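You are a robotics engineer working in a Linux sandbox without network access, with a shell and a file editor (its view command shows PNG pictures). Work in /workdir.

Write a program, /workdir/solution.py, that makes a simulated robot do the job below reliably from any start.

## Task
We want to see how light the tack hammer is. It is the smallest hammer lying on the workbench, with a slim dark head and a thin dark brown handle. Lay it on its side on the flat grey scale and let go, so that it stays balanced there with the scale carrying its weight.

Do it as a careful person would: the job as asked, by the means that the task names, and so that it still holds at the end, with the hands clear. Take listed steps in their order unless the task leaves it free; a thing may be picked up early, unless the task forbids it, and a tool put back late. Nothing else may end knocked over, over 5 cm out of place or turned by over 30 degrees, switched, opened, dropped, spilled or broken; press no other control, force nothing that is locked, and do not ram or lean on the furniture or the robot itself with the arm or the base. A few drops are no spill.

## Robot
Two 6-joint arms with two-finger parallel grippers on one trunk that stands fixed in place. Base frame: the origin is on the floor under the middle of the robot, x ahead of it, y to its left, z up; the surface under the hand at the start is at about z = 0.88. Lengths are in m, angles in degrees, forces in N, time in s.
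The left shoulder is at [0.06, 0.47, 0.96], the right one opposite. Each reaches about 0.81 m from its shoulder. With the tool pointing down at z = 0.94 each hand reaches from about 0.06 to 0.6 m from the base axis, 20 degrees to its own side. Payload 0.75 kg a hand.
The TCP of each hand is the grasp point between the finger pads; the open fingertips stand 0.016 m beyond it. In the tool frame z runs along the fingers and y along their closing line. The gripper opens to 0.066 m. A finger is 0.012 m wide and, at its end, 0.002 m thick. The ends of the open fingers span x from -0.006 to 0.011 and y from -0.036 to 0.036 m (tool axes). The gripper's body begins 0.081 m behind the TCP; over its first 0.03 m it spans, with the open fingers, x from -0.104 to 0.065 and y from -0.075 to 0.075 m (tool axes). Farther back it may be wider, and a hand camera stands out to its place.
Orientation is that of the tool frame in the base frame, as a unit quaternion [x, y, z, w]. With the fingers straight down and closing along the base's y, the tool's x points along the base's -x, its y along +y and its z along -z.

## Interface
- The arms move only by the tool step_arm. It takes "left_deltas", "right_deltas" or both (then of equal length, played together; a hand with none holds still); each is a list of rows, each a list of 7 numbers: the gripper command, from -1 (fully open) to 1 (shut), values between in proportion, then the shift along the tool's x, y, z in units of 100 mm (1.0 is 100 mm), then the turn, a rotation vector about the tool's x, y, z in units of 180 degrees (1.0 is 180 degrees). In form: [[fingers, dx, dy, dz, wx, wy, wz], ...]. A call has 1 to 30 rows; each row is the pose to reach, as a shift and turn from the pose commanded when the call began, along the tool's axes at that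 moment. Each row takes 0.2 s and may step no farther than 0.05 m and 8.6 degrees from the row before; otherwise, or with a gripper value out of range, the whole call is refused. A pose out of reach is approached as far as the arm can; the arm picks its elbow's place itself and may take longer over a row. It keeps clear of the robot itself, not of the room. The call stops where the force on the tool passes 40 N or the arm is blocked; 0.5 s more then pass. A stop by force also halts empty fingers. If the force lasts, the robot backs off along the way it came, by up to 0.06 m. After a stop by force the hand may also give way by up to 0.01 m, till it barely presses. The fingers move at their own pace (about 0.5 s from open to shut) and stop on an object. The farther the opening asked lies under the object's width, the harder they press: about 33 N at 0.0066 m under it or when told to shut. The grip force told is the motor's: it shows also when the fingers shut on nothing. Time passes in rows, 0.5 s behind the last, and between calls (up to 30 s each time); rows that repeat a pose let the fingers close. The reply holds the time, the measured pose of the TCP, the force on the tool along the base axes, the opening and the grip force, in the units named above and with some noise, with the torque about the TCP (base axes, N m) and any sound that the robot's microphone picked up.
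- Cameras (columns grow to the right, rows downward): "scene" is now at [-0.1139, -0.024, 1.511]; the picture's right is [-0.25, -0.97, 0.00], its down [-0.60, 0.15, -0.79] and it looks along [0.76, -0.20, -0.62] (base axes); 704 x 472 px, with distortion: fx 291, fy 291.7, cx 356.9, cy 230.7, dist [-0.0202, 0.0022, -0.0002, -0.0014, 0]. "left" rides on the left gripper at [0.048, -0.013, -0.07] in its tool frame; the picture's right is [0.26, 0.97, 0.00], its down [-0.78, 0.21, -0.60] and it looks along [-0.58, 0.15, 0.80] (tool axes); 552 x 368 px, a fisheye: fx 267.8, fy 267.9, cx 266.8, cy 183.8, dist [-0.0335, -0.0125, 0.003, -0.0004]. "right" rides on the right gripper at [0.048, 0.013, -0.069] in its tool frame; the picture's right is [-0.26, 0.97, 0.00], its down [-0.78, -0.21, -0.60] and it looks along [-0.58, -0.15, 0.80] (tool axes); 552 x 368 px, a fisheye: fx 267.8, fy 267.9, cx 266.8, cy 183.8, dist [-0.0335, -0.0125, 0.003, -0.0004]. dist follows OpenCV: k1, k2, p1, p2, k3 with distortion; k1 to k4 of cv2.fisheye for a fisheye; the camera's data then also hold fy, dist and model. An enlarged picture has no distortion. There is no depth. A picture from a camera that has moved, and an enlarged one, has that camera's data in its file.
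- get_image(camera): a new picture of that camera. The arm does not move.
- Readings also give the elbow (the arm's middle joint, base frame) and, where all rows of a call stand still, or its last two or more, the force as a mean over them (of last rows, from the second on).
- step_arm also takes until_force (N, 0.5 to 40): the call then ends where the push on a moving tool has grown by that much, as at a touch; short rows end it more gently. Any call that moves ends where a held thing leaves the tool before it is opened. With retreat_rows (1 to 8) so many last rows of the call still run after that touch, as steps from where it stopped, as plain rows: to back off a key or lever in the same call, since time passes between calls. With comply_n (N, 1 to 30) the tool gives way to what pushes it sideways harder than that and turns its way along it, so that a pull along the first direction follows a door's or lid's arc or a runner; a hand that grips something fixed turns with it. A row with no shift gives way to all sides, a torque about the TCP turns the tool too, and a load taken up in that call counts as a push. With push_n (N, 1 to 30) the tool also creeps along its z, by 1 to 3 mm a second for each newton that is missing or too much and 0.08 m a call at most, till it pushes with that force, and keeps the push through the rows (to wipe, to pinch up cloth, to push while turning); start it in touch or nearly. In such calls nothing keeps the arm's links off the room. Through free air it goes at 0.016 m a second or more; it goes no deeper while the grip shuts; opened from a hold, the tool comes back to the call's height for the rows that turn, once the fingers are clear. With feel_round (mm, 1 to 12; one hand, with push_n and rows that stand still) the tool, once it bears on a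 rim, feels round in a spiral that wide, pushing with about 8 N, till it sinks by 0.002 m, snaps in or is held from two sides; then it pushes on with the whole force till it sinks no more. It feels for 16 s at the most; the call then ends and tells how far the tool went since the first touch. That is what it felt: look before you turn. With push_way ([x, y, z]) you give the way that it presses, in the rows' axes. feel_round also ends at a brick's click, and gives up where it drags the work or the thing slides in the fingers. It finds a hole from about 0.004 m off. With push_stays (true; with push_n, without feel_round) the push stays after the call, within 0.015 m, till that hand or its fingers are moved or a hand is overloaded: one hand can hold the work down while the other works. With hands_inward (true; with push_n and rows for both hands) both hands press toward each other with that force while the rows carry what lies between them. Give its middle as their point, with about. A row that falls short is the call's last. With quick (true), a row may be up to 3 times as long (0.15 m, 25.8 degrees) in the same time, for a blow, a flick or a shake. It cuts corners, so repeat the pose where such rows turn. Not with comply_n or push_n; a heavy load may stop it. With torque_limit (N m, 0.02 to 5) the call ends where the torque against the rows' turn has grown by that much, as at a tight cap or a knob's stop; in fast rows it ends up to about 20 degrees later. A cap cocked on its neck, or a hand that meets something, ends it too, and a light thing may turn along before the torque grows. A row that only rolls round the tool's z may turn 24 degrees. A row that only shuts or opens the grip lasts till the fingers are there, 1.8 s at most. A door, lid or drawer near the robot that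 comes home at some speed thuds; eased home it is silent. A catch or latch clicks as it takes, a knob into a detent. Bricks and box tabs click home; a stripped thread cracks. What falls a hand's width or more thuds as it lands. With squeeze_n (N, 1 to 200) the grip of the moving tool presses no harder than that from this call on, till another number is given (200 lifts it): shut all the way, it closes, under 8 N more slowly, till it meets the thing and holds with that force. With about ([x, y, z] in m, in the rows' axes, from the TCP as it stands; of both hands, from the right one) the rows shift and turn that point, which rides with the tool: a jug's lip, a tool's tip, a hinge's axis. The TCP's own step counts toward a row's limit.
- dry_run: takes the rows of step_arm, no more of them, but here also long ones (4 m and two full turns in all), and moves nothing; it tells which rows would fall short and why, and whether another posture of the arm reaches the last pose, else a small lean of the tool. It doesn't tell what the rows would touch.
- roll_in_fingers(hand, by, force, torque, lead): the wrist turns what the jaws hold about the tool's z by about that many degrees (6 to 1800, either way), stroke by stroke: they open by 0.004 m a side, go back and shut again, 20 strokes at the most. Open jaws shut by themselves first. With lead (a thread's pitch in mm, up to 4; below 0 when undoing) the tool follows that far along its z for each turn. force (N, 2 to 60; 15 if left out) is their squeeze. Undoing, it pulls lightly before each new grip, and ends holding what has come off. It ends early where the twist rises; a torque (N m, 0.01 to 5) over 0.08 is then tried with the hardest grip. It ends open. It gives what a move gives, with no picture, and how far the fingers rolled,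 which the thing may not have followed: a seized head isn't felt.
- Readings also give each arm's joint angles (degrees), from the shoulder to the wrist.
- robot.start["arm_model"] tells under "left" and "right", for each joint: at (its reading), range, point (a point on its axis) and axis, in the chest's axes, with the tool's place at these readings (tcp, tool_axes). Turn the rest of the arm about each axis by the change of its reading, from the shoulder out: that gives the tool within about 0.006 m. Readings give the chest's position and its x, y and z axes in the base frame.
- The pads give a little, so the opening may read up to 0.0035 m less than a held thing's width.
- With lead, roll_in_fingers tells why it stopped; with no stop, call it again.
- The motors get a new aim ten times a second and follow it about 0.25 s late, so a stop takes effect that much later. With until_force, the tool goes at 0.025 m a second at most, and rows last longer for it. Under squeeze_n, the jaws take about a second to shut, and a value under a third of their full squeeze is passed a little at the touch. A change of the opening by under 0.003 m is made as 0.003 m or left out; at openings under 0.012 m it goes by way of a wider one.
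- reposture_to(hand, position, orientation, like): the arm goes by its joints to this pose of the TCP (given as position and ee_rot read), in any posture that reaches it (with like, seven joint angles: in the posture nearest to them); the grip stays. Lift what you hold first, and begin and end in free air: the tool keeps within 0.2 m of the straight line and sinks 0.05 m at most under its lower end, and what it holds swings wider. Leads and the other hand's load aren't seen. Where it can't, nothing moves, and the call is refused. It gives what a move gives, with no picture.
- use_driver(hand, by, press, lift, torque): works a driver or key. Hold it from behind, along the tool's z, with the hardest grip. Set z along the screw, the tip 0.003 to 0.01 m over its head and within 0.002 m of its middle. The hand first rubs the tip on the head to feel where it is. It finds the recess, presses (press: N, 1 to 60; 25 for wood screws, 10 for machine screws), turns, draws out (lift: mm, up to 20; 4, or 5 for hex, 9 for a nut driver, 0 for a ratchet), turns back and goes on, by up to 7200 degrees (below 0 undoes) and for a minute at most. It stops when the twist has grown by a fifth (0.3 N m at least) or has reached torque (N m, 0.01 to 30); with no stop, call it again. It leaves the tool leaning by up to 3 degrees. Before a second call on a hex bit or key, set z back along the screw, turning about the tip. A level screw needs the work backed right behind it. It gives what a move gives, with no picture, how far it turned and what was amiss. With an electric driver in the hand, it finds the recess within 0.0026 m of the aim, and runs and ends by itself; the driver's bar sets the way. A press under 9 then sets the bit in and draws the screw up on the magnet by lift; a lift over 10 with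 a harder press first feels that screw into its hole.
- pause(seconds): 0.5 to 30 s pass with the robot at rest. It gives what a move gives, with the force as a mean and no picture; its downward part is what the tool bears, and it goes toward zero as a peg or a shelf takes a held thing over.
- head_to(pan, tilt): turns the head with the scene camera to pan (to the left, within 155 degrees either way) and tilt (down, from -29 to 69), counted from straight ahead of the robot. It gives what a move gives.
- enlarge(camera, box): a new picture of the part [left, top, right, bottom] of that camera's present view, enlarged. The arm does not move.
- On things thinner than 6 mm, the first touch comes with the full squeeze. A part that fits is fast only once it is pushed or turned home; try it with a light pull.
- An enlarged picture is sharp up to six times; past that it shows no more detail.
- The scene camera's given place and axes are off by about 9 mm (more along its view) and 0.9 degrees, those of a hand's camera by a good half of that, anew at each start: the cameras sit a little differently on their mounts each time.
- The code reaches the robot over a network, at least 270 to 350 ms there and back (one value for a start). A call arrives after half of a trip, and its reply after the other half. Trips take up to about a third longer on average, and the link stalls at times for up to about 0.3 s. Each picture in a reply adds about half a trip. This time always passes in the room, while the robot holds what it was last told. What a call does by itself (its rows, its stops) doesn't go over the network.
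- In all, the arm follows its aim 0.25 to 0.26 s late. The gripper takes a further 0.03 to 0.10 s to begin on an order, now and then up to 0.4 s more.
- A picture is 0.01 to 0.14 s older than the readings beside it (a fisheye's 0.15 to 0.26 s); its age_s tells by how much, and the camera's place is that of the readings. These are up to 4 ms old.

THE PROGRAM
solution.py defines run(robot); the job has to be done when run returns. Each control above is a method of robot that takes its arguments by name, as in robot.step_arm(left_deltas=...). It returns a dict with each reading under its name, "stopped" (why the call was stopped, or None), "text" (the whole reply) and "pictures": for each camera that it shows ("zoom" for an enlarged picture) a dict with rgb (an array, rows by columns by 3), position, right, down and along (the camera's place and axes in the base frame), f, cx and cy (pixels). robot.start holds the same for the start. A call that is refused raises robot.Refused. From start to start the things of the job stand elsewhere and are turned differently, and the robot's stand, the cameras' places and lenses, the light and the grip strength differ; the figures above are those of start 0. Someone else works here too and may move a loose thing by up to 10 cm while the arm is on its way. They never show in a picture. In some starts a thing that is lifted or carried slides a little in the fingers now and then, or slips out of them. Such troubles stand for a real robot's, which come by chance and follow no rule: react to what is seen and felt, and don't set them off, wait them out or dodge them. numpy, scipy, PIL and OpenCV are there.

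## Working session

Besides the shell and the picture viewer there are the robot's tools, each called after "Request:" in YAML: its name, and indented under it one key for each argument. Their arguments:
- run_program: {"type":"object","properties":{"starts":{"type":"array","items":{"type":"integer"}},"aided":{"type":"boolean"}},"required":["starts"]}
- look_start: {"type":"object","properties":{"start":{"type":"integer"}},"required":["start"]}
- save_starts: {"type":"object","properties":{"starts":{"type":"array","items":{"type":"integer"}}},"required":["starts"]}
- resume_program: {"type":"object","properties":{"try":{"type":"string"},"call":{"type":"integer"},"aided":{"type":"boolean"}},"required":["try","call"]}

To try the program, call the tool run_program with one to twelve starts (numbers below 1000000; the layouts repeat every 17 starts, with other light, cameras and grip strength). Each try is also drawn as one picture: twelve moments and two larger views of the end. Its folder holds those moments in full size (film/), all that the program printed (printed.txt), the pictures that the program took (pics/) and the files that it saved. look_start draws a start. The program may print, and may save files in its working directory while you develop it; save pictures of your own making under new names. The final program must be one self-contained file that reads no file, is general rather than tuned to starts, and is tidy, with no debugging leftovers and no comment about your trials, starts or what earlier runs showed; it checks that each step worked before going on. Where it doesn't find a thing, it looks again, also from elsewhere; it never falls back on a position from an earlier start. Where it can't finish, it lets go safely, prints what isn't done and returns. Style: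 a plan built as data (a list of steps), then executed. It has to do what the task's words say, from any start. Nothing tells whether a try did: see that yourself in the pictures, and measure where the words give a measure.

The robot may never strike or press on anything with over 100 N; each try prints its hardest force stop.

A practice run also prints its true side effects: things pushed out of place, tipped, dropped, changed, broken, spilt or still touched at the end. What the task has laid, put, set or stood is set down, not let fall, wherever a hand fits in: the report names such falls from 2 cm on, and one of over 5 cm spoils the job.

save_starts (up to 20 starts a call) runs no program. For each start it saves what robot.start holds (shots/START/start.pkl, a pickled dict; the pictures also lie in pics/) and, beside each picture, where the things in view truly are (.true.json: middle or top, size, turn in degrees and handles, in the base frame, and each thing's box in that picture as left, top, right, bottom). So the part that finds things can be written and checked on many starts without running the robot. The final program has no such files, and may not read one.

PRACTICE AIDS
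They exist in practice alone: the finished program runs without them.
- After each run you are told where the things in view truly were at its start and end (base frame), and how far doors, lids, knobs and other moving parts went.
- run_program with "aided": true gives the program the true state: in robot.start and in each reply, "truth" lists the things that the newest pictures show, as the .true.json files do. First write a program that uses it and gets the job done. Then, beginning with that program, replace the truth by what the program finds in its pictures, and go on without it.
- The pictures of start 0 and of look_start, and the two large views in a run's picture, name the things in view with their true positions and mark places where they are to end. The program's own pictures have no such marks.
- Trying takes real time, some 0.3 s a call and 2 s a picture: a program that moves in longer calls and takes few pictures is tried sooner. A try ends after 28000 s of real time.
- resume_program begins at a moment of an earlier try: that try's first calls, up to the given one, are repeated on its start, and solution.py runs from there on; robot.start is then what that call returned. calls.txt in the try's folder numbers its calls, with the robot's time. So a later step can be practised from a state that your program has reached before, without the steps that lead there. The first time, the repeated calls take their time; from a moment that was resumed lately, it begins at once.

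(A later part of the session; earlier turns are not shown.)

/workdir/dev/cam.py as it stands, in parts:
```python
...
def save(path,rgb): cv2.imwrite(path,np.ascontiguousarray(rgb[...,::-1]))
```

Request:
run_program:
  starts: [300,301,302,303,304,305,306,307,308,309,310,311]
  aided: false

```text
start 300: the program ran to its end; ended at 180 s after 147 calls; force stops 0; side effects: none; picture: runs/016_start300/film.png
truly, at the start (base frame, m): tack hammer middle [0.592, 0.073, 0.89], turned -90.0 degrees; bench scale middle [0.534, -0.115, 0.889], turned -100.0 degrees; bench scale tare button middle [0.44, -0.154, 0.899], slid to -0.0 (shut 0.0, open 0.002); measuring tool drawer middle [0.529, 0.14, 0.746], slid to 0.0 (shut 0.0, open 0.36); finishing tool drawer middle [0.529, -0.36, 0.746], slid to 0.0 (shut 0.0, open 0.36)
truly, at the end (base frame, m): tack hammer middle [0.536, -0.055, 0.907], turned -6.0 degrees; bench scale middle [0.534, -0.115, 0.889], turned -100.0 degrees; oil dish middle [0.445, -0.565, 0.894], turned -90.0 degrees; sanding block middle [0.355, -0.66, 0.895], turned -78.0 degrees; bench scale tare button middle [0.44, -0.154, 0.899], slid to -0.0 (shut 0.0, open 0.002); steel bench block middle [0.535, -0.68, 0.892], turned -84.0 degrees; finishing tool drawer middle [0.529, -0.36, 0.746], slid to 0.0 (shut 0.0, open 0.36); vice jaw middle [0.285, -0.85, 0.949], slid to 0.0 (shut 0.0, open 0.08); tack tray middle [0.61, 0.65, 0.891], turned -90.0 degrees
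truly, parts that move: bench scale tare button slides from 0 (shut) to 2 (open) mm: -0 at the start, -0 to -0 on the way, -0 at the end; measuring tool drawer slides from 0 (shut) to 360 (open) mm: 0 at the start, 0 to 0 on the way, 0 at the end; finishing tool drawer slides from 0 (shut) to 360 (open) mm: 0 at the start, 0 to 0 on the way, 0 at the end; vice jaw slides from 0 (shut) to 80 (open) mm: 0 at the start, 0 to 0 on the way, 0 at the end
done: the tack hammer lies on the scale

start 301: the program ran to its end; ended at 174 s after 143 calls; force stops 0; side effects: none; picture: runs/016_start301/film.png
truly, at the start (base frame, m): tack hammer middle [0.542, 0.073, 0.89], turned -90.0 degrees; bench scale middle [0.336, -0.188, 0.889], turned -15.0 degrees; bench scale tare button middle [0.367, -0.285, 0.899], slid to -0.0 (shut 0.0, open 0.002); tack tray middle [0.56, 0.65, 0.891], turned -90.0 degrees; gripping tool drawer middle [0.479, 0.64, 0.746], slid to 0.0 (shut 0.0, open 0.36); dowel middle [0.674, 0.663, 0.889], turned 89.0 degrees; dowel middle [0.674, 0.609, 0.889], turned 99.0 degrees; dowel tray middle [0.68, 0.65, 0.891], turned -90.0 degrees; dowel middle [0.686, 0.69, 0.889], turned 84.0 degrees; dowel middle [0.686, 0.636, 0.889], turned 94.0 degrees; finishing tool drawer middle [0.479, -0.36, 0.746], slid to 0.0 (shut 0.0, open 0.36); oil dish middle [0.395, -0.565, 0.894], turned -90.0 degrees
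truly, at the end (base frame, m): tack hammer middle [0.389, -0.201, 0.907], turned -107.0 degrees; bench scale middle [0.336, -0.188, 0.889], turned -15.0 degrees; bench scale tare button middle [0.367, -0.285, 0.899], slid to -0.0 (shut 0.0, open 0.002); oil dish middle [0.395, -0.565, 0.894], turned -90.0 degrees; sanding block middle [0.305, -0.66, 0.895], turned -78.0 degrees; steel bench block middle [0.485, -0.68, 0.892], turned -84.0 degrees; finishing tool drawer middle [0.479, -0.36, 0.746], slid to 0.0 (shut 0.0, open 0.36); tack tray middle [0.56, 0.65, 0.891], turned -90.0 degrees; gripping tool drawer middle [0.479, 0.64, 0.746], slid to 0.0 (shut 0.0, open 0.36)
truly, parts that move: bench scale tare button slides from 0 (shut) to 2 (open) mm: -0 at the start, -0 to -0 on the way, -0 at the end; gripping tool drawer slides from 0 (shut) to 360 (open) mm: 0 at the start, 0 to 0 on the way, 0 at the end; finishing tool drawer slides from 0 (shut) to 360 (open) mm: 0 at the start, 0 to 0 on the way, 0 at the end; vice jaw slides from 0 (shut) to 80 (open) mm: 0 at the start, 0 to 0 on the way, 0 at the end; measuring tool drawer slides from 0 (shut) to 360 (open) mm: 0 at the start, 0 to 0 on the way, 0 at the end
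done: the tack hammer lies on the scale

start 302: the program ran to its end; ended at 106 s after 81 calls; force stops 0; side effects: none; picture: runs/016_start302/film.png
truly, at the start (base frame, m): tack hammer middle [0.542, 0.123, 0.89], turned -90.0 degrees; bench scale middle [0.441, -0.03, 0.889], turned -86.0 degrees; bench scale tare button middle [0.359, -0.091, 0.899], slid to -0.0 (shut 0.0, open 0.002); measuring tool drawer middle [0.479, 0.19, 0.746], slid to 0.0 (shut 0.0, open 0.36); finishing tool drawer middle [0.479, -0.31, 0.746], slid to 0.0 (shut 0.0, open 0.36); oil dish middle [0.395, -0.515, 0.894], turned -90.0 degrees
truly, at the end (base frame, m): tack hammer middle [0.437, -0.098, 0.907], turned -175.0 degrees; bench scale middle [0.441, -0.03, 0.889], turned -86.0 degrees; oil dish middle [0.395, -0.515, 0.894], turned -90.0 degrees; sanding block middle [0.305, -0.61, 0.895], turned -78.0 degrees; steel bench block middle [0.485, -0.63, 0.892], turned -84.0 degrees; bench scale tare button middle [0.359, -0.091, 0.899], slid to -0.0 (shut 0.0, open 0.002); vice jaw middle [0.235, -0.8, 0.949], slid to 0.0 (shut 0.0, open 0.08); finishing tool drawer middle [0.479, -0.31, 0.746], slid to 0.0 (shut 0.0, open 0.36); vice screw bar middle [0.16, -0.8, 0.926], turned to 0.0 degrees (shut 0.0, open 200.0); tack tray middle [0.56, 0.7, 0.891], turned -90.0 degrees
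truly, parts that move: bench scale tare button slides from 0 (shut) to 2 (open) mm: -0 at the start, -0 to -0 on the way, -0 at the end; measuring tool drawer slides from 0 (shut) to 360 (open) mm: 0 at the start, 0 to 0 on the way, 0 at the end; finishing tool drawer slides from 0 (shut) to 360 (open) mm: 0 at the start, 0 to 0 on the way, 0 at the end; vice jaw slides from 0 (shut) to 80 (open) mm: 0 at the start, 0 to 0 on the way, 0 at the end; vice screw bar turns from 0 (shut) to 200 (open) degrees: 0 at the start, 0 to 0 on the way, 0 at the end
done: the tack hammer lies on the scale

start 303: the program ran to its end; ended at 90 s after 71 calls; force stops 0; side effects: none; picture: runs/016_start303/film.png
truly, at the start (base frame, m): tack hammer middle [0.542, 0.173, 0.89], turned -90.0 degrees; bench scale middle [0.416, -0.029, 0.889], turned 1.0 degrees; bench scale tare button middle [0.473, -0.114, 0.899], slid to -0.0 (shut 0.0, open 0.002); measuring tool drawer middle [0.479, 0.24, 0.746], slid to 0.0 (shut 0.0, open 0.36); finishing tool drawer middle [0.479, -0.26, 0.746], slid to 0.0 (shut 0.0, open 0.36); started spike middle [0.77, 0.16, 0.991], turned -90.0 degrees
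truly, at the end (base frame, m): tack hammer middle [0.482, -0.041, 0.907], turned -113.0 degrees; bench scale middle [0.416, -0.029, 0.889], turned 1.0 degrees; oil dish middle [0.395, -0.465, 0.894], turned -90.0 degrees; sanding block middle [0.305, -0.56, 0.895], turned -78.0 degrees; steel bench block middle [0.485, -0.58, 0.892], turned -84.0 degrees; vice jaw middle [0.235, -0.75, 0.949], slid to 0.0 (shut 0.0, open 0.08); vice screw bar middle [0.16, -0.75, 0.926], turned to 0.0 degrees (shut 0.0, open 200.0); bench scale tare button middle [0.473, -0.114, 0.899], slid to -0.0 (shut 0.0, open 0.002); finishing tool drawer middle [0.479, -0.26, 0.746], slid to 0.0 (shut 0.0, open 0.36); measuring tool drawer middle [0.479, 0.24, 0.746], slid to 0.0 (shut 0.0, open 0.36); pine block middle [0.56, -0.73, 0.924], turned -94.0 degrees
truly, parts that move: bench scale tare button slides from 0 (shut) to 2 (open) mm: -0 at the start, -0 to -0 on the way, -0 at the end; measuring tool drawer slides from 0 (shut) to 360 (open) mm: 0 at the start, 0 to 0 on the way, 0 at the end; finishing tool drawer slides from 0 (shut) to 360 (open) mm: 0 at the start, 0 to 0 on the way, 0 at the end; vice jaw slides from 0 (shut) to 80 (open) mm: 0 at the start, 0 to 0 on the way, 0 at the end; vice screw bar turns from 0 (shut) to 200 (open) degrees: 0 at the start, 0 to 0 on the way, 0 at the end
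done: the tack hammer lies on the scale

start 304: the program ran to its end; ended at 98 s after 72 calls; force stops 0; side effects: none; picture: runs/016_start304/film.png
truly, at the start (base frame, m): tack hammer middle [0.592, 0.123, 0.89], turned -90.0 degrees; bench scale middle [0.38, -0.077, 0.889], turned -142.0 degrees; bench scale tare button middle [0.284, -0.043, 0.899], slid to -0.0 (shut 0.0, open 0.002); measuring tool drawer middle [0.529, 0.19, 0.746], slid to 0.0 (shut 0.0, open 0.36); finishing tool drawer middle [0.529, -0.31, 0.746], slid to 0.0 (shut 0.0, open 0.36); oil dish middle [0.445, -0.515, 0.894], turned -90.0 degrees
truly, at the end (base frame, m): tack hammer middle [0.45, -0.109, 0.907], turned -127.0 degrees; bench scale middle [0.38, -0.077, 0.889], turned -142.0 degrees; oil dish middle [0.445, -0.515, 0.894], turned -90.0 degrees; sanding block middle [0.355, -0.61, 0.895], turned -78.0 degrees; steel bench block middle [0.535, -0.63, 0.892], turned -84.0 degrees; vice jaw middle [0.285, -0.8, 0.949], slid to 0.0 (shut 0.0, open 0.08); vice screw bar middle [0.21, -0.8, 0.926], turned to 0.0 degrees (shut 0.0, open 200.0); bench scale tare button middle [0.284, -0.043, 0.899], slid to -0.0 (shut 0.0, open 0.002); finishing tool drawer middle [0.529, -0.31, 0.746], slid to 0.0 (shut 0.0, open 0.36)
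truly, parts that move: bench scale tare button slides from 0 (shut) to 2 (open) mm: -0 at the start, -0 to -0 on the way, -0 at the end; measuring tool drawer slides from 0 (shut) to 360 (open) mm: 0 at the start, 0 to 0 on the way, 0 at the end; finishing tool drawer slides from 0 (shut) to 360 (open) mm: 0 at the start, 0 to 0 on the way, 0 at the end; vice jaw slides from 0 (shut) to 80 (open) mm: 0 at the start, 0 to 0 on the way, 0 at the end; vice screw bar turns from 0 (shut) to 200 (open) degrees: 0 at the start, 0 to 0 on the way, 0 at the end
done: the tack hammer lies on the scale

start 305: the program ran to its end; ended at 239 s after 192 calls; force stops 0; side effects: none; picture: runs/016_start305/film.png
truly, at the start (base frame, m): tack hammer middle [0.542, 0.173, 0.89], turned -90.0 degrees; bench scale middle [0.307, -0.179, 0.889], turned -175.0 degrees; bench scale tare button middle [0.244, -0.099, 0.899], slid to -0.0 (shut 0.0, open 0.002); tack tray middle [0.56, 0.75, 0.891], turned -90.0 degrees; gripping tool drawer middle [0.479, 0.74, 0.746], slid to 0.0 (shut 0.0, open 0.36); dowel middle [0.674, 0.709, 0.889], turned 99.0 degrees; dowel middle [0.674, 0.763, 0.889], turned 89.0 degrees; dowel tray middle [0.68, 0.75, 0.891], turned -90.0 degrees; dowel middle [0.686, 0.736, 0.889], turned 94.0 degrees; dowel middle [0.686, 0.79, 0.889], turned 84.0 degrees; oil dish middle [0.395, -0.465, 0.894], turned -90.0 degrees; finishing tool drawer middle [0.479, -0.26, 0.746], slid to 0.0 (shut 0.0, open 0.36)
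truly, at the end (base frame, m): tack hammer middle [0.347, -0.133, 0.907], turned -31.0 degrees; bench scale middle [0.307, -0.179, 0.889], turned -175.0 degrees; oil dish middle [0.395, -0.465, 0.894], turned -90.0 degrees; sanding block middle [0.305, -0.56, 0.895], turned -78.0 degrees; steel bench block middle [0.485, -0.58, 0.892], turned -84.0 degrees; vice jaw middle [0.235, -0.75, 0.949], slid to 0.0 (shut 0.0, open 0.08); vice screw bar middle [0.16, -0.75, 0.926], turned to 0.0 degrees (shut 0.0, open 200.0); bench scale tare button middle [0.244, -0.099, 0.899], slid to -0.0 (shut 0.0, open 0.002); finishing tool drawer middle [0.479, -0.26, 0.746], slid to 0.0 (shut 0.0, open 0.36); measuring tool drawer middle [0.479, 0.24, 0.746], slid to 0.0 (shut 0.0, open 0.36); pine block middle [0.56, -0.73, 0.924], turned -94.0 degrees
truly, parts that move: bench scale tare button slides from 0 (shut) to 2 (open) mm: -0 at the start, -0 to -0 on the way, -0 at the end; gripping tool drawer slides from 0 (shut) to 360 (open) mm: 0 at the start, 0 to 0 on the way, 0 at the end; finishing tool drawer slides from 0 (shut) to 360 (open) mm: 0 at the start, 0 to 0 on the way, 0 at the end; measuring tool drawer slides from 0 (shut) to 360 (open) mm: 0 at the start, 0 to 0 on the way, 0 at the end; vice jaw slides from 0 (shut) to 80 (open) mm: 0 at the start, 0 to 0 on the way, 0 at the end; vice screw bar turns from 0 (shut) to 200 (open) degrees: 0 at the start, 0 to 0 on the way, 0 at the end
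stopped in row 1 (right hand): the held thing left the tool; the commanded pose is now the measured one
done: the tack hammer lies on the scale

start 306: the program ran to its end; ended at 188 s after 153 calls; force stops 0; side effects: none; picture: runs/016_start306/film.png
truly, at the start (base frame, m): tack hammer middle [0.592, 0.173, 0.89], turned -90.0 degrees; bench scale middle [0.386, -0.181, 0.889], turned 173.0 degrees; bench scale tare button middle [0.341, -0.089, 0.899], slid to -0.0 (shut 0.0, open 0.002); tack tray middle [0.61, 0.75, 0.891], turned -90.0 degrees; gripping tool drawer middle [0.529, 0.74, 0.746], slid to 0.0 (shut 0.0, open 0.36); oil dish middle [0.445, -0.465, 0.894], turned -90.0 degrees; finishing tool drawer middle [0.529, -0.26, 0.746], slid to 0.0 (shut 0.0, open 0.36); dowel middle [0.724, 0.709, 0.889], turned 99.0 degrees; dowel middle [0.724, 0.763, 0.889], turned 89.0 degrees; sanding block middle [0.355, -0.56, 0.895], turned -78.0 degrees; dowel tray middle [0.73, 0.75, 0.891], turned -90.0 degrees; dowel middle [0.736, 0.736, 0.889], turned 94.0 degrees; dowel middle [0.736, 0.79, 0.889], turned 84.0 degrees
truly, at the end (base frame, m): tack hammer middle [0.422, -0.152, 0.908], turned -36.0 degrees; bench scale middle [0.386, -0.181, 0.889], turned 173.0 degrees; sanding block middle [0.355, -0.56, 0.895], turned -78.0 degrees; oil dish middle [0.445, -0.465, 0.894], turned -90.0 degrees; vice jaw middle [0.285, -0.75, 0.949], slid to 0.0 (shut 0.0, open 0.08); steel bench block middle [0.535, -0.58, 0.892], turned -84.0 degrees; vice screw bar middle [0.21, -0.75, 0.926], turned to 0.0 degrees (shut 0.0, open 200.0); bench scale tare button middle [0.341, -0.089, 0.899], slid to -0.0 (shut 0.0, open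 0.002); finishing tool drawer middle [0.529, -0.26, 0.746], slid to 0.0 (shut 0.0, open 0.36)
truly, parts that move: bench scale tare button slides from 0 (shut) to 2 (open) mm: -0 at the start, -0 to -0 on the way, -0 at the end; gripping tool drawer slides from 0 (shut) to 360 (open) mm: 0 at the start, 0 to 0 on the way, 0 at the end; finishing tool drawer slides from 0 (shut) to 360 (open) mm: 0 at the start, 0 to 0 on the way, 0 at the end; measuring tool drawer slides from 0 (shut) to 360 (open) mm: 0 at the start, 0 to 0 on the way, 0 at the end; vice jaw slides from 0 (shut) to 80 (open) mm: 0 at the start, 0 to 0 on the way, 0 at the end; vice screw bar turns from 0 (shut) to 200 (open) degrees: 0 at the start, 0 to 0 on the way, 0 at the end
done: the tack hammer lies on the scale

start 307: the program ran to its end; ended at 109 s after 80 calls; force stops 0; side effects: none; picture: runs/016_start307/film.png
truly, at the start (base frame, m): tack hammer middle [0.542, 0.123, 0.89], turned -90.0 degrees; bench scale middle [0.396, -0.073, 0.889], turned 80.0 degrees; bench scale tare button middle [0.49, -0.034, 0.899], slid to -0.0 (shut 0.0, open 0.002); measuring tool drawer middle [0.479, 0.19, 0.746], slid to 0.0 (shut 0.0, open 0.36); finishing tool drawer middle [0.479, -0.31, 0.746], slid to 0.0 (shut 0.0, open 0.36)
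truly, at the end (base frame, m): tack hammer middle [0.438, -0.119, 0.908], turned -128.0 degrees; bench scale middle [0.396, -0.073, 0.889], turned 80.0 degrees; oil dish middle [0.395, -0.515, 0.894], turned -90.0 degrees; sanding block middle [0.305, -0.61, 0.895], turned -78.0 degrees; steel bench block middle [0.485, -0.63, 0.892], turned -84.0 degrees; vice jaw middle [0.235, -0.8, 0.949], slid to 0.0 (shut 0.0, open 0.08); finishing tool drawer middle [0.479, -0.31, 0.746], slid to 0.0 (shut 0.0, open 0.36); vice screw bar middle [0.16, -0.8, 0.926], turned to 0.0 degrees (shut 0.0, open 200.0); tack tray middle [0.56, 0.7, 0.891], turned -90.0 degrees
truly, parts that move: bench scale tare button slides from 0 (shut) to 2 (open) mm: -0 at the start, -0 to -0 on the way, -0 at the end; measuring tool drawer slides from 0 (shut) to 360 (open) mm: 0 at the start, 0 to 0 on the way, 0 at the end; finishing tool drawer slides from 0 (shut) to 360 (open) mm: 0 at the start, 0 to 0 on the way, 0 at the end; vice jaw slides from 0 (shut) to 80 (open) mm: 0 at the start, 0 to 0 on the way, 0 at the end; vice screw bar turns from 0 (shut) to 200 (open) degrees: 0 at the start, 0 to 0 on the way, 0 at the end
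done: the tack hammer lies on the scale

start 308: the program ran to its end; ended at 108 s after 82 calls; force stops 0; side effects: none; picture: runs/016_start308/film.png
truly, at the start (base frame, m): tack hammer middle [0.542, 0.173, 0.89], turned -90.0 degrees; bench scale middle [0.347, -0.123, 0.889], turned -76.0 degrees; bench scale tare button middle [0.277, -0.197, 0.899], slid to -0.0 (shut 0.0, open 0.002); tack tray middle [0.56, 0.75, 0.891], turned -90.0 degrees; gripping tool drawer middle [0.479, 0.74, 0.746], slid to 0.0 (shut 0.0, open 0.36); dowel middle [0.674, 0.709, 0.889], turned 99.0 degrees; dowel middle [0.674, 0.763, 0.889], turned 89.0 degrees; dowel tray middle [0.68, 0.75, 0.891], turned -90.0 degrees; dowel middle [0.686, 0.736, 0.889], turned 94.0 degrees; dowel middle [0.686, 0.79, 0.889], turned 84.0 degrees; finishing tool drawer middle [0.479, -0.26, 0.746], slid to 0.0 (shut 0.0, open 0.36); oil dish middle [0.395, -0.465, 0.894], turned -90.0 degrees
truly, at the end (base frame, m): tack hammer middle [0.356, -0.166, 0.907], turned -165.0 degrees; bench scale middle [0.347, -0.123, 0.889], turned -76.0 degrees; oil dish middle [0.395, -0.465, 0.894], turned -90.0 degrees; sanding block middle [0.305, -0.56, 0.895], turned -78.0 degrees; bench scale tare button middle [0.277, -0.197, 0.899], slid to -0.0 (shut 0.0, open 0.002); steel bench block middle [0.485, -0.58, 0.892], turned -84.0 degrees; vice jaw middle [0.235, -0.75, 0.949], slid to 0.0 (shut 0.0, open 0.08); vice screw bar middle [0.16, -0.75, 0.926], turned to 0.0 degrees (shut 0.0, open 200.0); finishing tool drawer middle [0.479, -0.26, 0.746], slid to 0.0 (shut 0.0, open 0.36); measuring tool drawer middle [0.479, 0.24, 0.746], slid to 0.0 (shut 0.0,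 open 0.36); pine block middle [0.56, -0.73, 0.924], turned -94.0 degrees
truly, parts that move: bench scale tare button slides from 0 (shut) to 2 (open) mm: -0 at the start, -0 to -0 on the way, -0 at the end; gripping tool drawer slides from 0 (shut) to 360 (open) mm: 0 at the start, 0 to 0 on the way, 0 at the end; finishing tool drawer slides from 0 (shut) to 360 (open) mm: 0 at the start, 0 to 0 on the way, 0 at the end; measuring tool drawer slides from 0 (shut) to 360 (open) mm: 0 at the start, 0 to 0 on the way, 0 at the end; vice jaw slides from 0 (shut) to 80 (open) mm: 0 at the start, 0 to 0 on the way, 0 at the end; vice screw bar turns from 0 (shut) to 200 (open) degrees: 0 at the start, 0 to 0 on the way, 0 at the end
done: the tack hammer lies on the scale

start 309: the program ran to its end; ended at 186 s after 149 calls; force stops 0; side effects: none; picture: runs/016_start309/film.png
truly, at the start (base frame, m): tack hammer middle [0.542, 0.123, 0.89], turned -90.0 degrees; bench scale middle [0.341, -0.218, 0.889], turned -177.0 degrees; bench scale tare button middle [0.281, -0.135, 0.899], slid to -0.0 (shut 0.0, open 0.002); tack tray middle [0.56, 0.7, 0.891], turned -90.0 degrees; oil dish middle [0.395, -0.515, 0.894], turned -90.0 degrees; gripping tool drawer middle [0.479, 0.69, 0.746], slid to 0.0 (shut 0.0, open 0.36); finishing tool drawer middle [0.479, -0.31, 0.746], slid to 0.0 (shut 0.0, open 0.36); dowel middle [0.674, 0.713, 0.889], turned 89.0 degrees; dowel middle [0.674, 0.659, 0.889], turned 99.0 degrees; dowel tray middle [0.68, 0.7, 0.891], turned -90.0 degrees; dowel middle [0.686, 0.686, 0.889], turned 94.0 degrees; dowel middle [0.686, 0.74, 0.889], turned 84.0 degrees; hickory curved claw hammer middle [0.658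, -0.273, 0.894], turned 88.0 degrees; sanding block middle [0.305, -0.61, 0.895], turned -78.0 degrees; steel bench block middle [0.485, -0.63, 0.892], turned -84.0 degrees; black screwdriver middle [0.822, -0.279, 1.059], turned -100.0 degrees
truly, at the end (base frame, m): tack hammer middle [0.38, -0.164, 0.908], turned -31.0 degrees; bench scale middle [0.341, -0.218, 0.889], turned -177.0 degrees; oil dish middle [0.395, -0.515, 0.894], turned -90.0 degrees; sanding block middle [0.305, -0.61, 0.895], turned -78.0 degrees; bench scale tare button middle [0.281, -0.135, 0.899], slid to -0.0 (shut 0.0, open 0.002); steel bench block middle [0.485, -0.63, 0.892], turned -84.0 degrees; vice jaw middle [0.235, -0.8, 0.949], slid to 0.0 (shut 0.0, open 0.08); finishing tool drawer middle [0.479, -0.31, 0.746], slid to 0.0 (shut 0.0, open 0.36); vice screw bar middle [0.16, -0.8, 0.926], turned to 0.0 degrees (shut 0.0, open 200.0); tack tray middle [0.56, 0.7, 0.891], turned -90.0 degrees
truly, parts that move: bench scale tare button slides from 0 (shut) to 2 (open) mm: -0 at the start, -0 to -0 on the way, -0 at the end; gripping tool drawer slides from 0 (shut) to 360 (open) mm: 0 at the start, 0 to 0 on the way, 0 at the end; finishing tool drawer slides from 0 (shut) to 360 (open) mm: 0 at the start, 0 to 0 on the way, 0 at the end; measuring tool drawer slides from 0 (shut) to 360 (open) mm: 0 at the start, 0 to 0 on the way, 0 at the end; vice jaw slides from 0 (shut) to 80 (open) mm: 0 at the start, 0 to 0 on the way, 0 at the end; vice screw bar turns from 0 (shut) to 200 (open) degrees: 0 at the start, 0 to 0 on the way, 0 at the end
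done: the tack hammer lies on the scale

start 310: the program ran to its end; ended at 183 s after 149 calls; force stops 0; side effects: none; picture: runs/016_start310/film.png
truly, at the start (base frame, m): tack hammer middle [0.592, 0.173, 0.89], turned -90.0 degrees; bench scale middle [0.399, -0.164, 0.889], turned -178.0 degrees; bench scale tare button middle [0.341, -0.08, 0.899], slid to -0.0 (shut 0.0, open 0.002); tack tray middle [0.61, 0.75, 0.891], turned -90.0 degrees; gripping tool drawer middle [0.529, 0.74, 0.746], slid to 0.0 (shut 0.0, open 0.36); finishing tool drawer middle [0.529, -0.26, 0.746], slid to 0.0 (shut 0.0, open 0.36); oil dish middle [0.445, -0.465, 0.894], turned -90.0 degrees; dowel middle [0.724, 0.709, 0.889], turned 99.0 degrees; dowel middle [0.724, 0.763, 0.889], turned 89.0 degrees; dowel tray middle [0.73, 0.75, 0.891], turned -90.0 degrees; dowel middle [0.736, 0.736, 0.889], turned 94.0 degrees; dowel middle [0.736, 0.79, 0.889], turned 84.0 degrees
truly, at the end (base frame, m): tack hammer middle [0.433, -0.115, 0.908], turned -29.0 degrees; bench scale middle [0.399, -0.164, 0.889], turned -178.0 degrees; sanding block middle [0.355, -0.56, 0.895], turned -78.0 degrees; oil dish middle [0.445, -0.465, 0.894], turned -90.0 degrees; vice jaw middle [0.285, -0.75, 0.949], slid to 0.0 (shut 0.0, open 0.08); steel bench block middle [0.535, -0.58, 0.892], turned -84.0 degrees; vice screw bar middle [0.21, -0.75, 0.926], turned to 0.0 degrees (shut 0.0, open 200.0); bench scale tare button middle [0.341, -0.08, 0.899], slid to -0.0 (shut 0.0, open 0.002); finishing tool drawer middle [0.529, -0.26, 0.746], slid to 0.0 (shut 0.0, open 0.36)
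truly, parts that move: bench scale tare button slides from 0 (shut) to 2 (open) mm: -0 at the start, -0 to -0 on the way, -0 at the end; gripping tool drawer slides from 0 (shut) to 360 (open) mm: 0 at the start, 0 to 0 on the way, 0 at the end; finishing tool drawer slides from 0 (shut) to 360 (open) mm: 0 at the start, 0 to 0 on the way, 0 at the end; vice jaw slides from 0 (shut) to 80 (open) mm: 0 at the start, 0 to 0 on the way, 0 at the end; vice screw bar turns from 0 (shut) to 200 (open) degrees: 0 at the start, 0 to 0 on the way, 0 at the end; measuring tool drawer slides from 0 (shut) to 360 (open) mm: 0 at the start, 0 to 0 on the way, 0 at the end
done: the tack hammer lies on the scale

start 311: the program ran to its end; ended at 110 s after 84 calls; force stops 0; side effects: none; picture: runs/016_start311/film.png
truly, at the start (base frame, m): tack hammer middle [0.542, 0.173, 0.89], turned -90.0 degrees; bench scale middle [0.34, -0.147, 0.889], turned 170.0 degrees; bench scale tare button middle [0.301, -0.053, 0.899], slid to -0.0 (shut 0.0, open 0.002); tack tray middle [0.56, 0.75, 0.891], turned -90.0 degrees; gripping tool drawer middle [0.479, 0.74, 0.746], slid to 0.0 (shut 0.0, open 0.36); oil dish middle [0.395, -0.465, 0.894], turned -90.0 degrees; finishing tool drawer middle [0.479, -0.26, 0.746], slid to 0.0 (shut 0.0, open 0.36); dowel middle [0.674, 0.709, 0.889], turned 99.0 degrees; dowel middle [0.674, 0.763, 0.889], turned 89.0 degrees; dowel tray middle [0.68, 0.75, 0.891], turned -90.0 degrees; dowel middle [0.686, 0.736, 0.889], turned 94.0 degrees; dowel middle [0.686, 0.79, 0.889], turned 84.0 degrees; sanding block middle [0.305, -0.56, 0.895], turned -78.0 degrees
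truly, at the end (base frame, m): tack hammer middle [0.373, -0.192, 0.908], turned -164.0 degrees; bench scale middle [0.34, -0.147, 0.889], turned 170.0 degrees; oil dish middle [0.395, -0.465, 0.894], turned -90.0 degrees; sanding block middle [0.305, -0.56, 0.895], turned -78.0 degrees; steel bench block middle [0.485, -0.58, 0.892], turned -84.0 degrees; vice jaw middle [0.235, -0.75, 0.949], slid to 0.0 (shut 0.0, open 0.08); vice screw bar middle [0.16, -0.75, 0.926], turned to 0.0 degrees (shut 0.0, open 200.0); bench scale tare button middle [0.301, -0.053, 0.899], slid to -0.0 (shut 0.0, open 0.002); finishing tool drawer middle [0.479, -0.26, 0.746], slid to 0.0 (shut 0.0, open 0.36); measuring tool drawer middle [0.479, 0.24, 0.746], slid to 0.0 (shut 0.0, open 0.36); pine block middle [0.56, -0.73, 0.924], turned -94.0 degrees
truly, parts that move: bench scale tare button slides from 0 (shut) to 2 (open) mm: -0 at the start, -0 to -0 on the way, -0 at the end; gripping tool drawer slides from 0 (shut) to 360 (open) mm: 0 at the start, 0 to 0 on the way, 0 at the end; finishing tool drawer slides from 0 (shut) to 360 (open) mm: 0 at the start, 0 to 0 on the way, 0 at the end; measuring tool drawer slides from 0 (shut) to 360 (open) mm: 0 at the start, 0 to 0 on the way, 0 at the end; vice jaw slides from 0 (shut) to 80 (open) mm: 0 at the start, 0 to 0 on the way, 0 at the end; vice screw bar turns from 0 (shut) to 200 (open) degrees: 0 at the start, 0 to 0 on the way, 0 at the end
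done: the tack hammer lies on the scale
```

View /workdir/runs/016_start305/film.png

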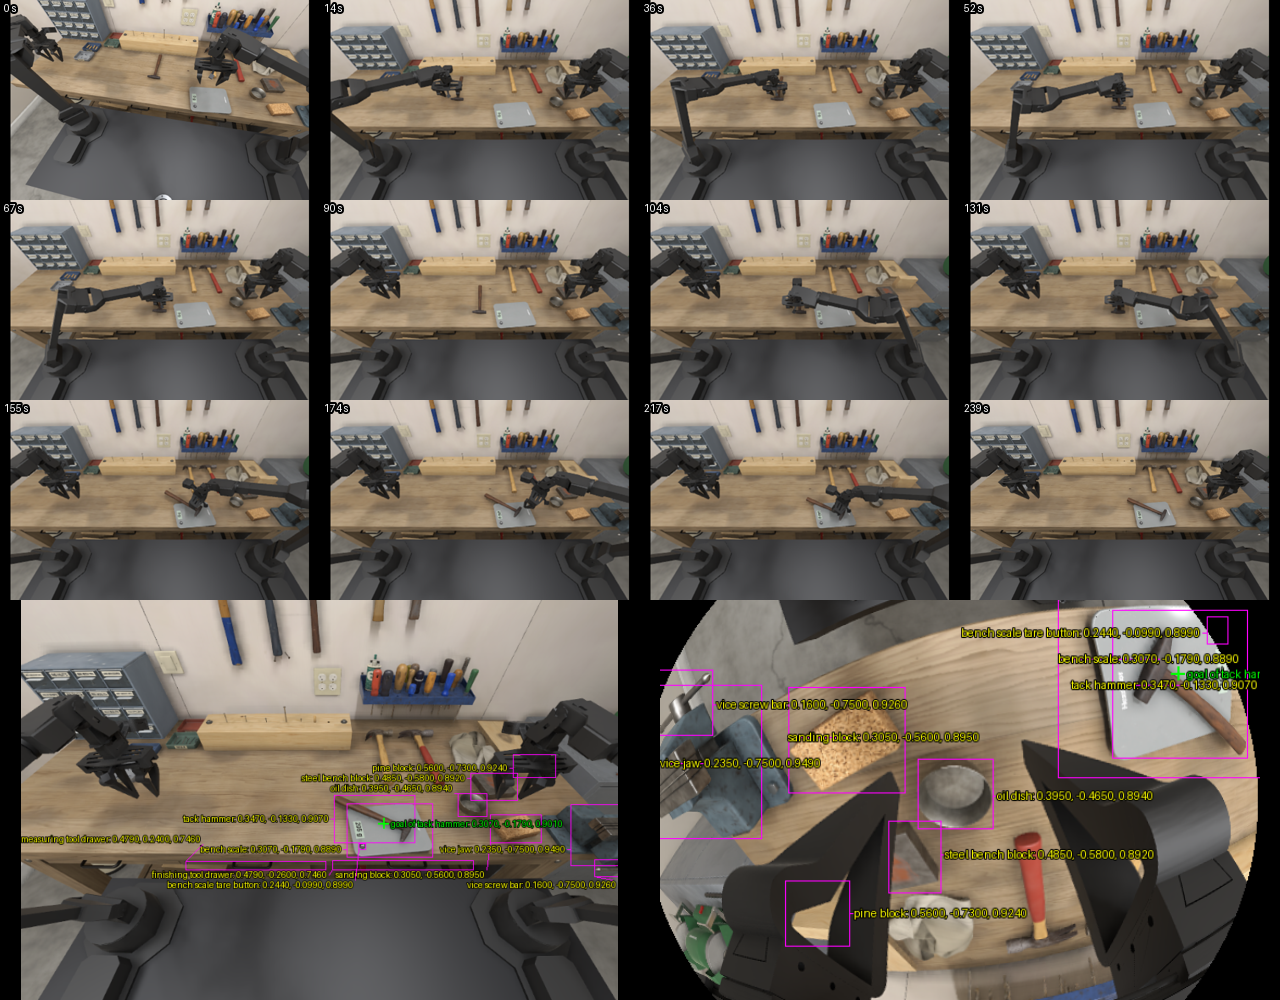

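View /workdir/runs/016_start304/film.png

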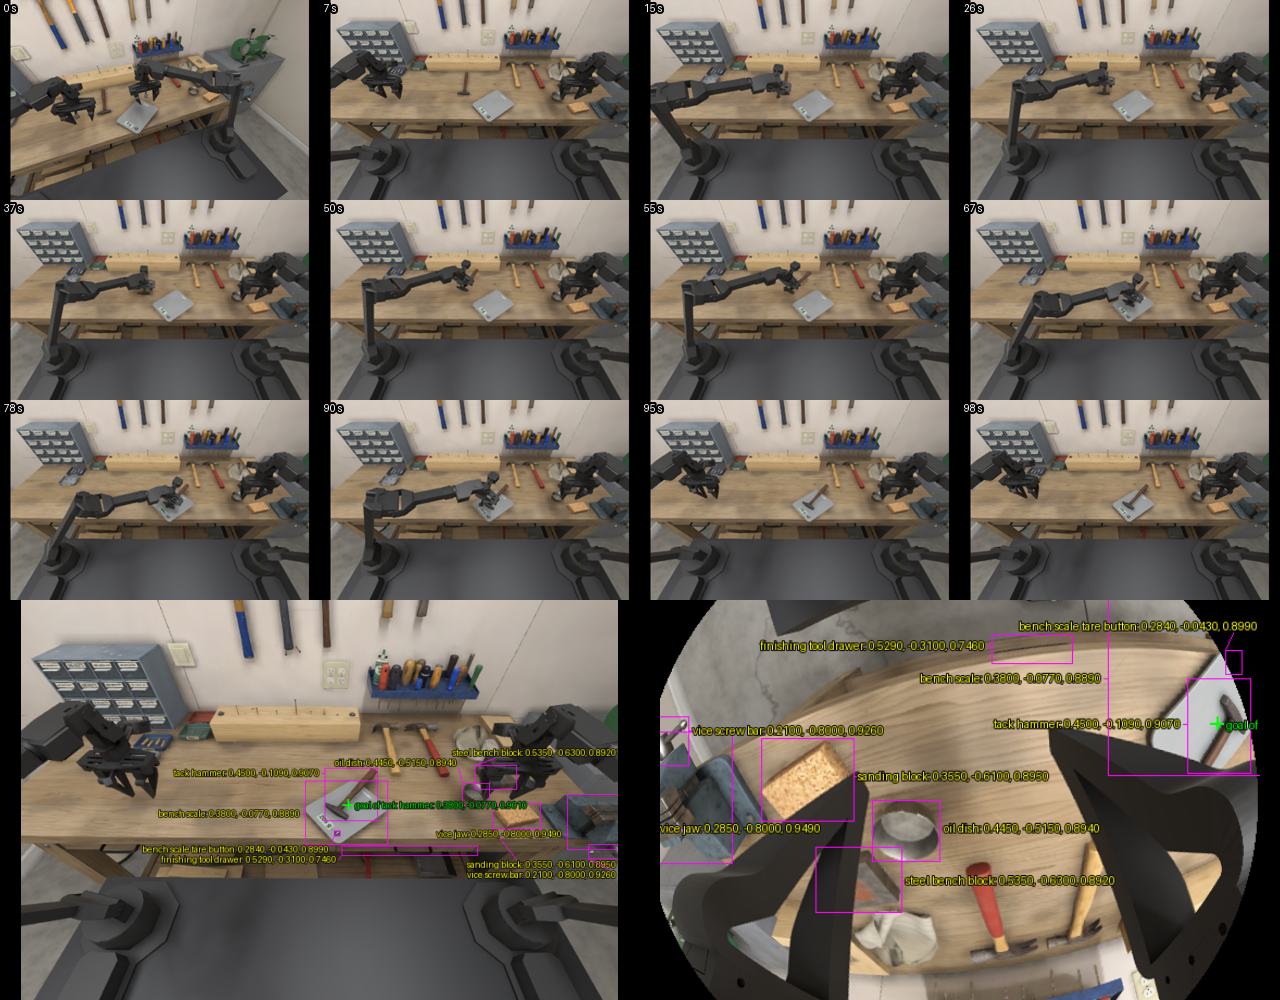

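```bash
cd /workdir/runs/016_start305 && ls . pics film && cat printed.txt && cut -c1-200 calls.txt | sed -n 95,150p
```

```text
.:
calls.txt
film
film.png
pics
printed.txt
solution.py

film:
00_0s.png
01_14s.png
02_36s.png
03_52s.png
04_67s.png
05_90s.png
06_104s.png
07_131s.png
08_155s.png
09_174s.png
10_217s.png
11_239s.png

pics:
000_left.json
000_left.png
000_right.json
000_right.png
000_scene.json
000_scene.png
005_scene.json
005_scene.png
006_zoom.json
006_zoom.png
011_left.json
011_left.png
012_zoom.json
012_zoom.png
016_left.json
016_left.png
017_zoom.json
017_zoom.png
049_zoom.json
049_zoom.png
088_scene.json
088_scene.png
089_zoom.json
089_zoom.png
094_right.json
094_right.png
095_zoom.json
095_zoom.png
099_right.json
099_right.png
100_zoom.json
100_zoom.png
157_scene.json
157_scene.png
158_zoom.json
158_zoom.png
162_right.json
162_right.png
164_zoom.json
164_zoom.png
167_right.json
167_right.png
168_zoom.json
168_zoom.png
189_zoom.json
189_zoom.png
222_scene.json
222_scene.png
223_zoom.json
223_zoom.png
224_zoom.json
224_zoom.png
stopped in row 1 (right hand): the held thing left the tool; the commanded pose is now the measured one
done: the tack hammer lies on the scale
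95 119.3 s step_arm
96 120.3 s step_arm
97 121.3 s step_arm
98 122.4 s step_arm
99 123.4 s step_arm
100 124.5 s step_arm
101 125.6 s step_arm
102 126.6 s step_arm
103 127.6 s step_arm
104 128.6 s step_arm
105 130.5 s step_arm
106 132.8 s step_arm
107 134.0 s step_arm
108 135.4 s step_arm
109 136.7 s step_arm
110 138.0 s step_arm
111 139.2 s step_arm
112 140.7 s step_arm
113 142.0 s step_arm
114 143.2 s step_arm
115 144.5 s step_arm
116 145.8 s step_arm
117 147.0 s step_arm
118 148.5 s step_arm
119 149.7 s step_arm
120 150.9 s step_arm
121 152.1 s step_arm
122 153.3 s step_arm
123 154.6 s step_arm
124 155.9 s step_arm
125 157.5 s step_arm
126 158.6 s step_arm
127 159.6 s step_arm
128 161.0 s step_arm
129 163.7 s step_arm
130 165.0 s head_to
131 165.3 s get_image
132 165.9 s enlarge
133 169.8 s step_arm
134 172.6 s step_arm
135 174.0 s pause
136 174.3 s get_image
137 174.9 s enlarge
138 176.6 s step_arm
139 177.9 s pause
140 178.3 s get_image
141 178.9 s enlarge
142 180.5 s step_arm
143 181.6 s step_arm
144 182.6 s step_arm
145 183.7 s step_arm
146 184.7 s step_arm
147 185.7 s step_arm
148 186.8 s step_arm
149 187.8 s step_arm
150 188.9 s step_arm
```

```bash
cd /workdir && python - <<'E'
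from PIL import Image
import glob
a=Image.open('runs/016_start305/pics/158_zoom.png').convert('RGB')
tiles=[a]
for d in sorted(glob.glob('runs/016_start*')):
    z=sorted(glob.glob(d+'/pics/*_zoom.png'))[-1]
    tiles.append(Image.open(z).convert('RGB'))
W,H=400,300
sheet=Image.new('RGB',(4*W,4*H))
for i,t in enumerate(tiles):
    t=t.copy(); t.thumbnail((W,H)); sheet.paste(t,((i%4)*W,(i//4)*H))
sheet.save('/tmp/ends16.png')
E
```

```text
(no output)
```

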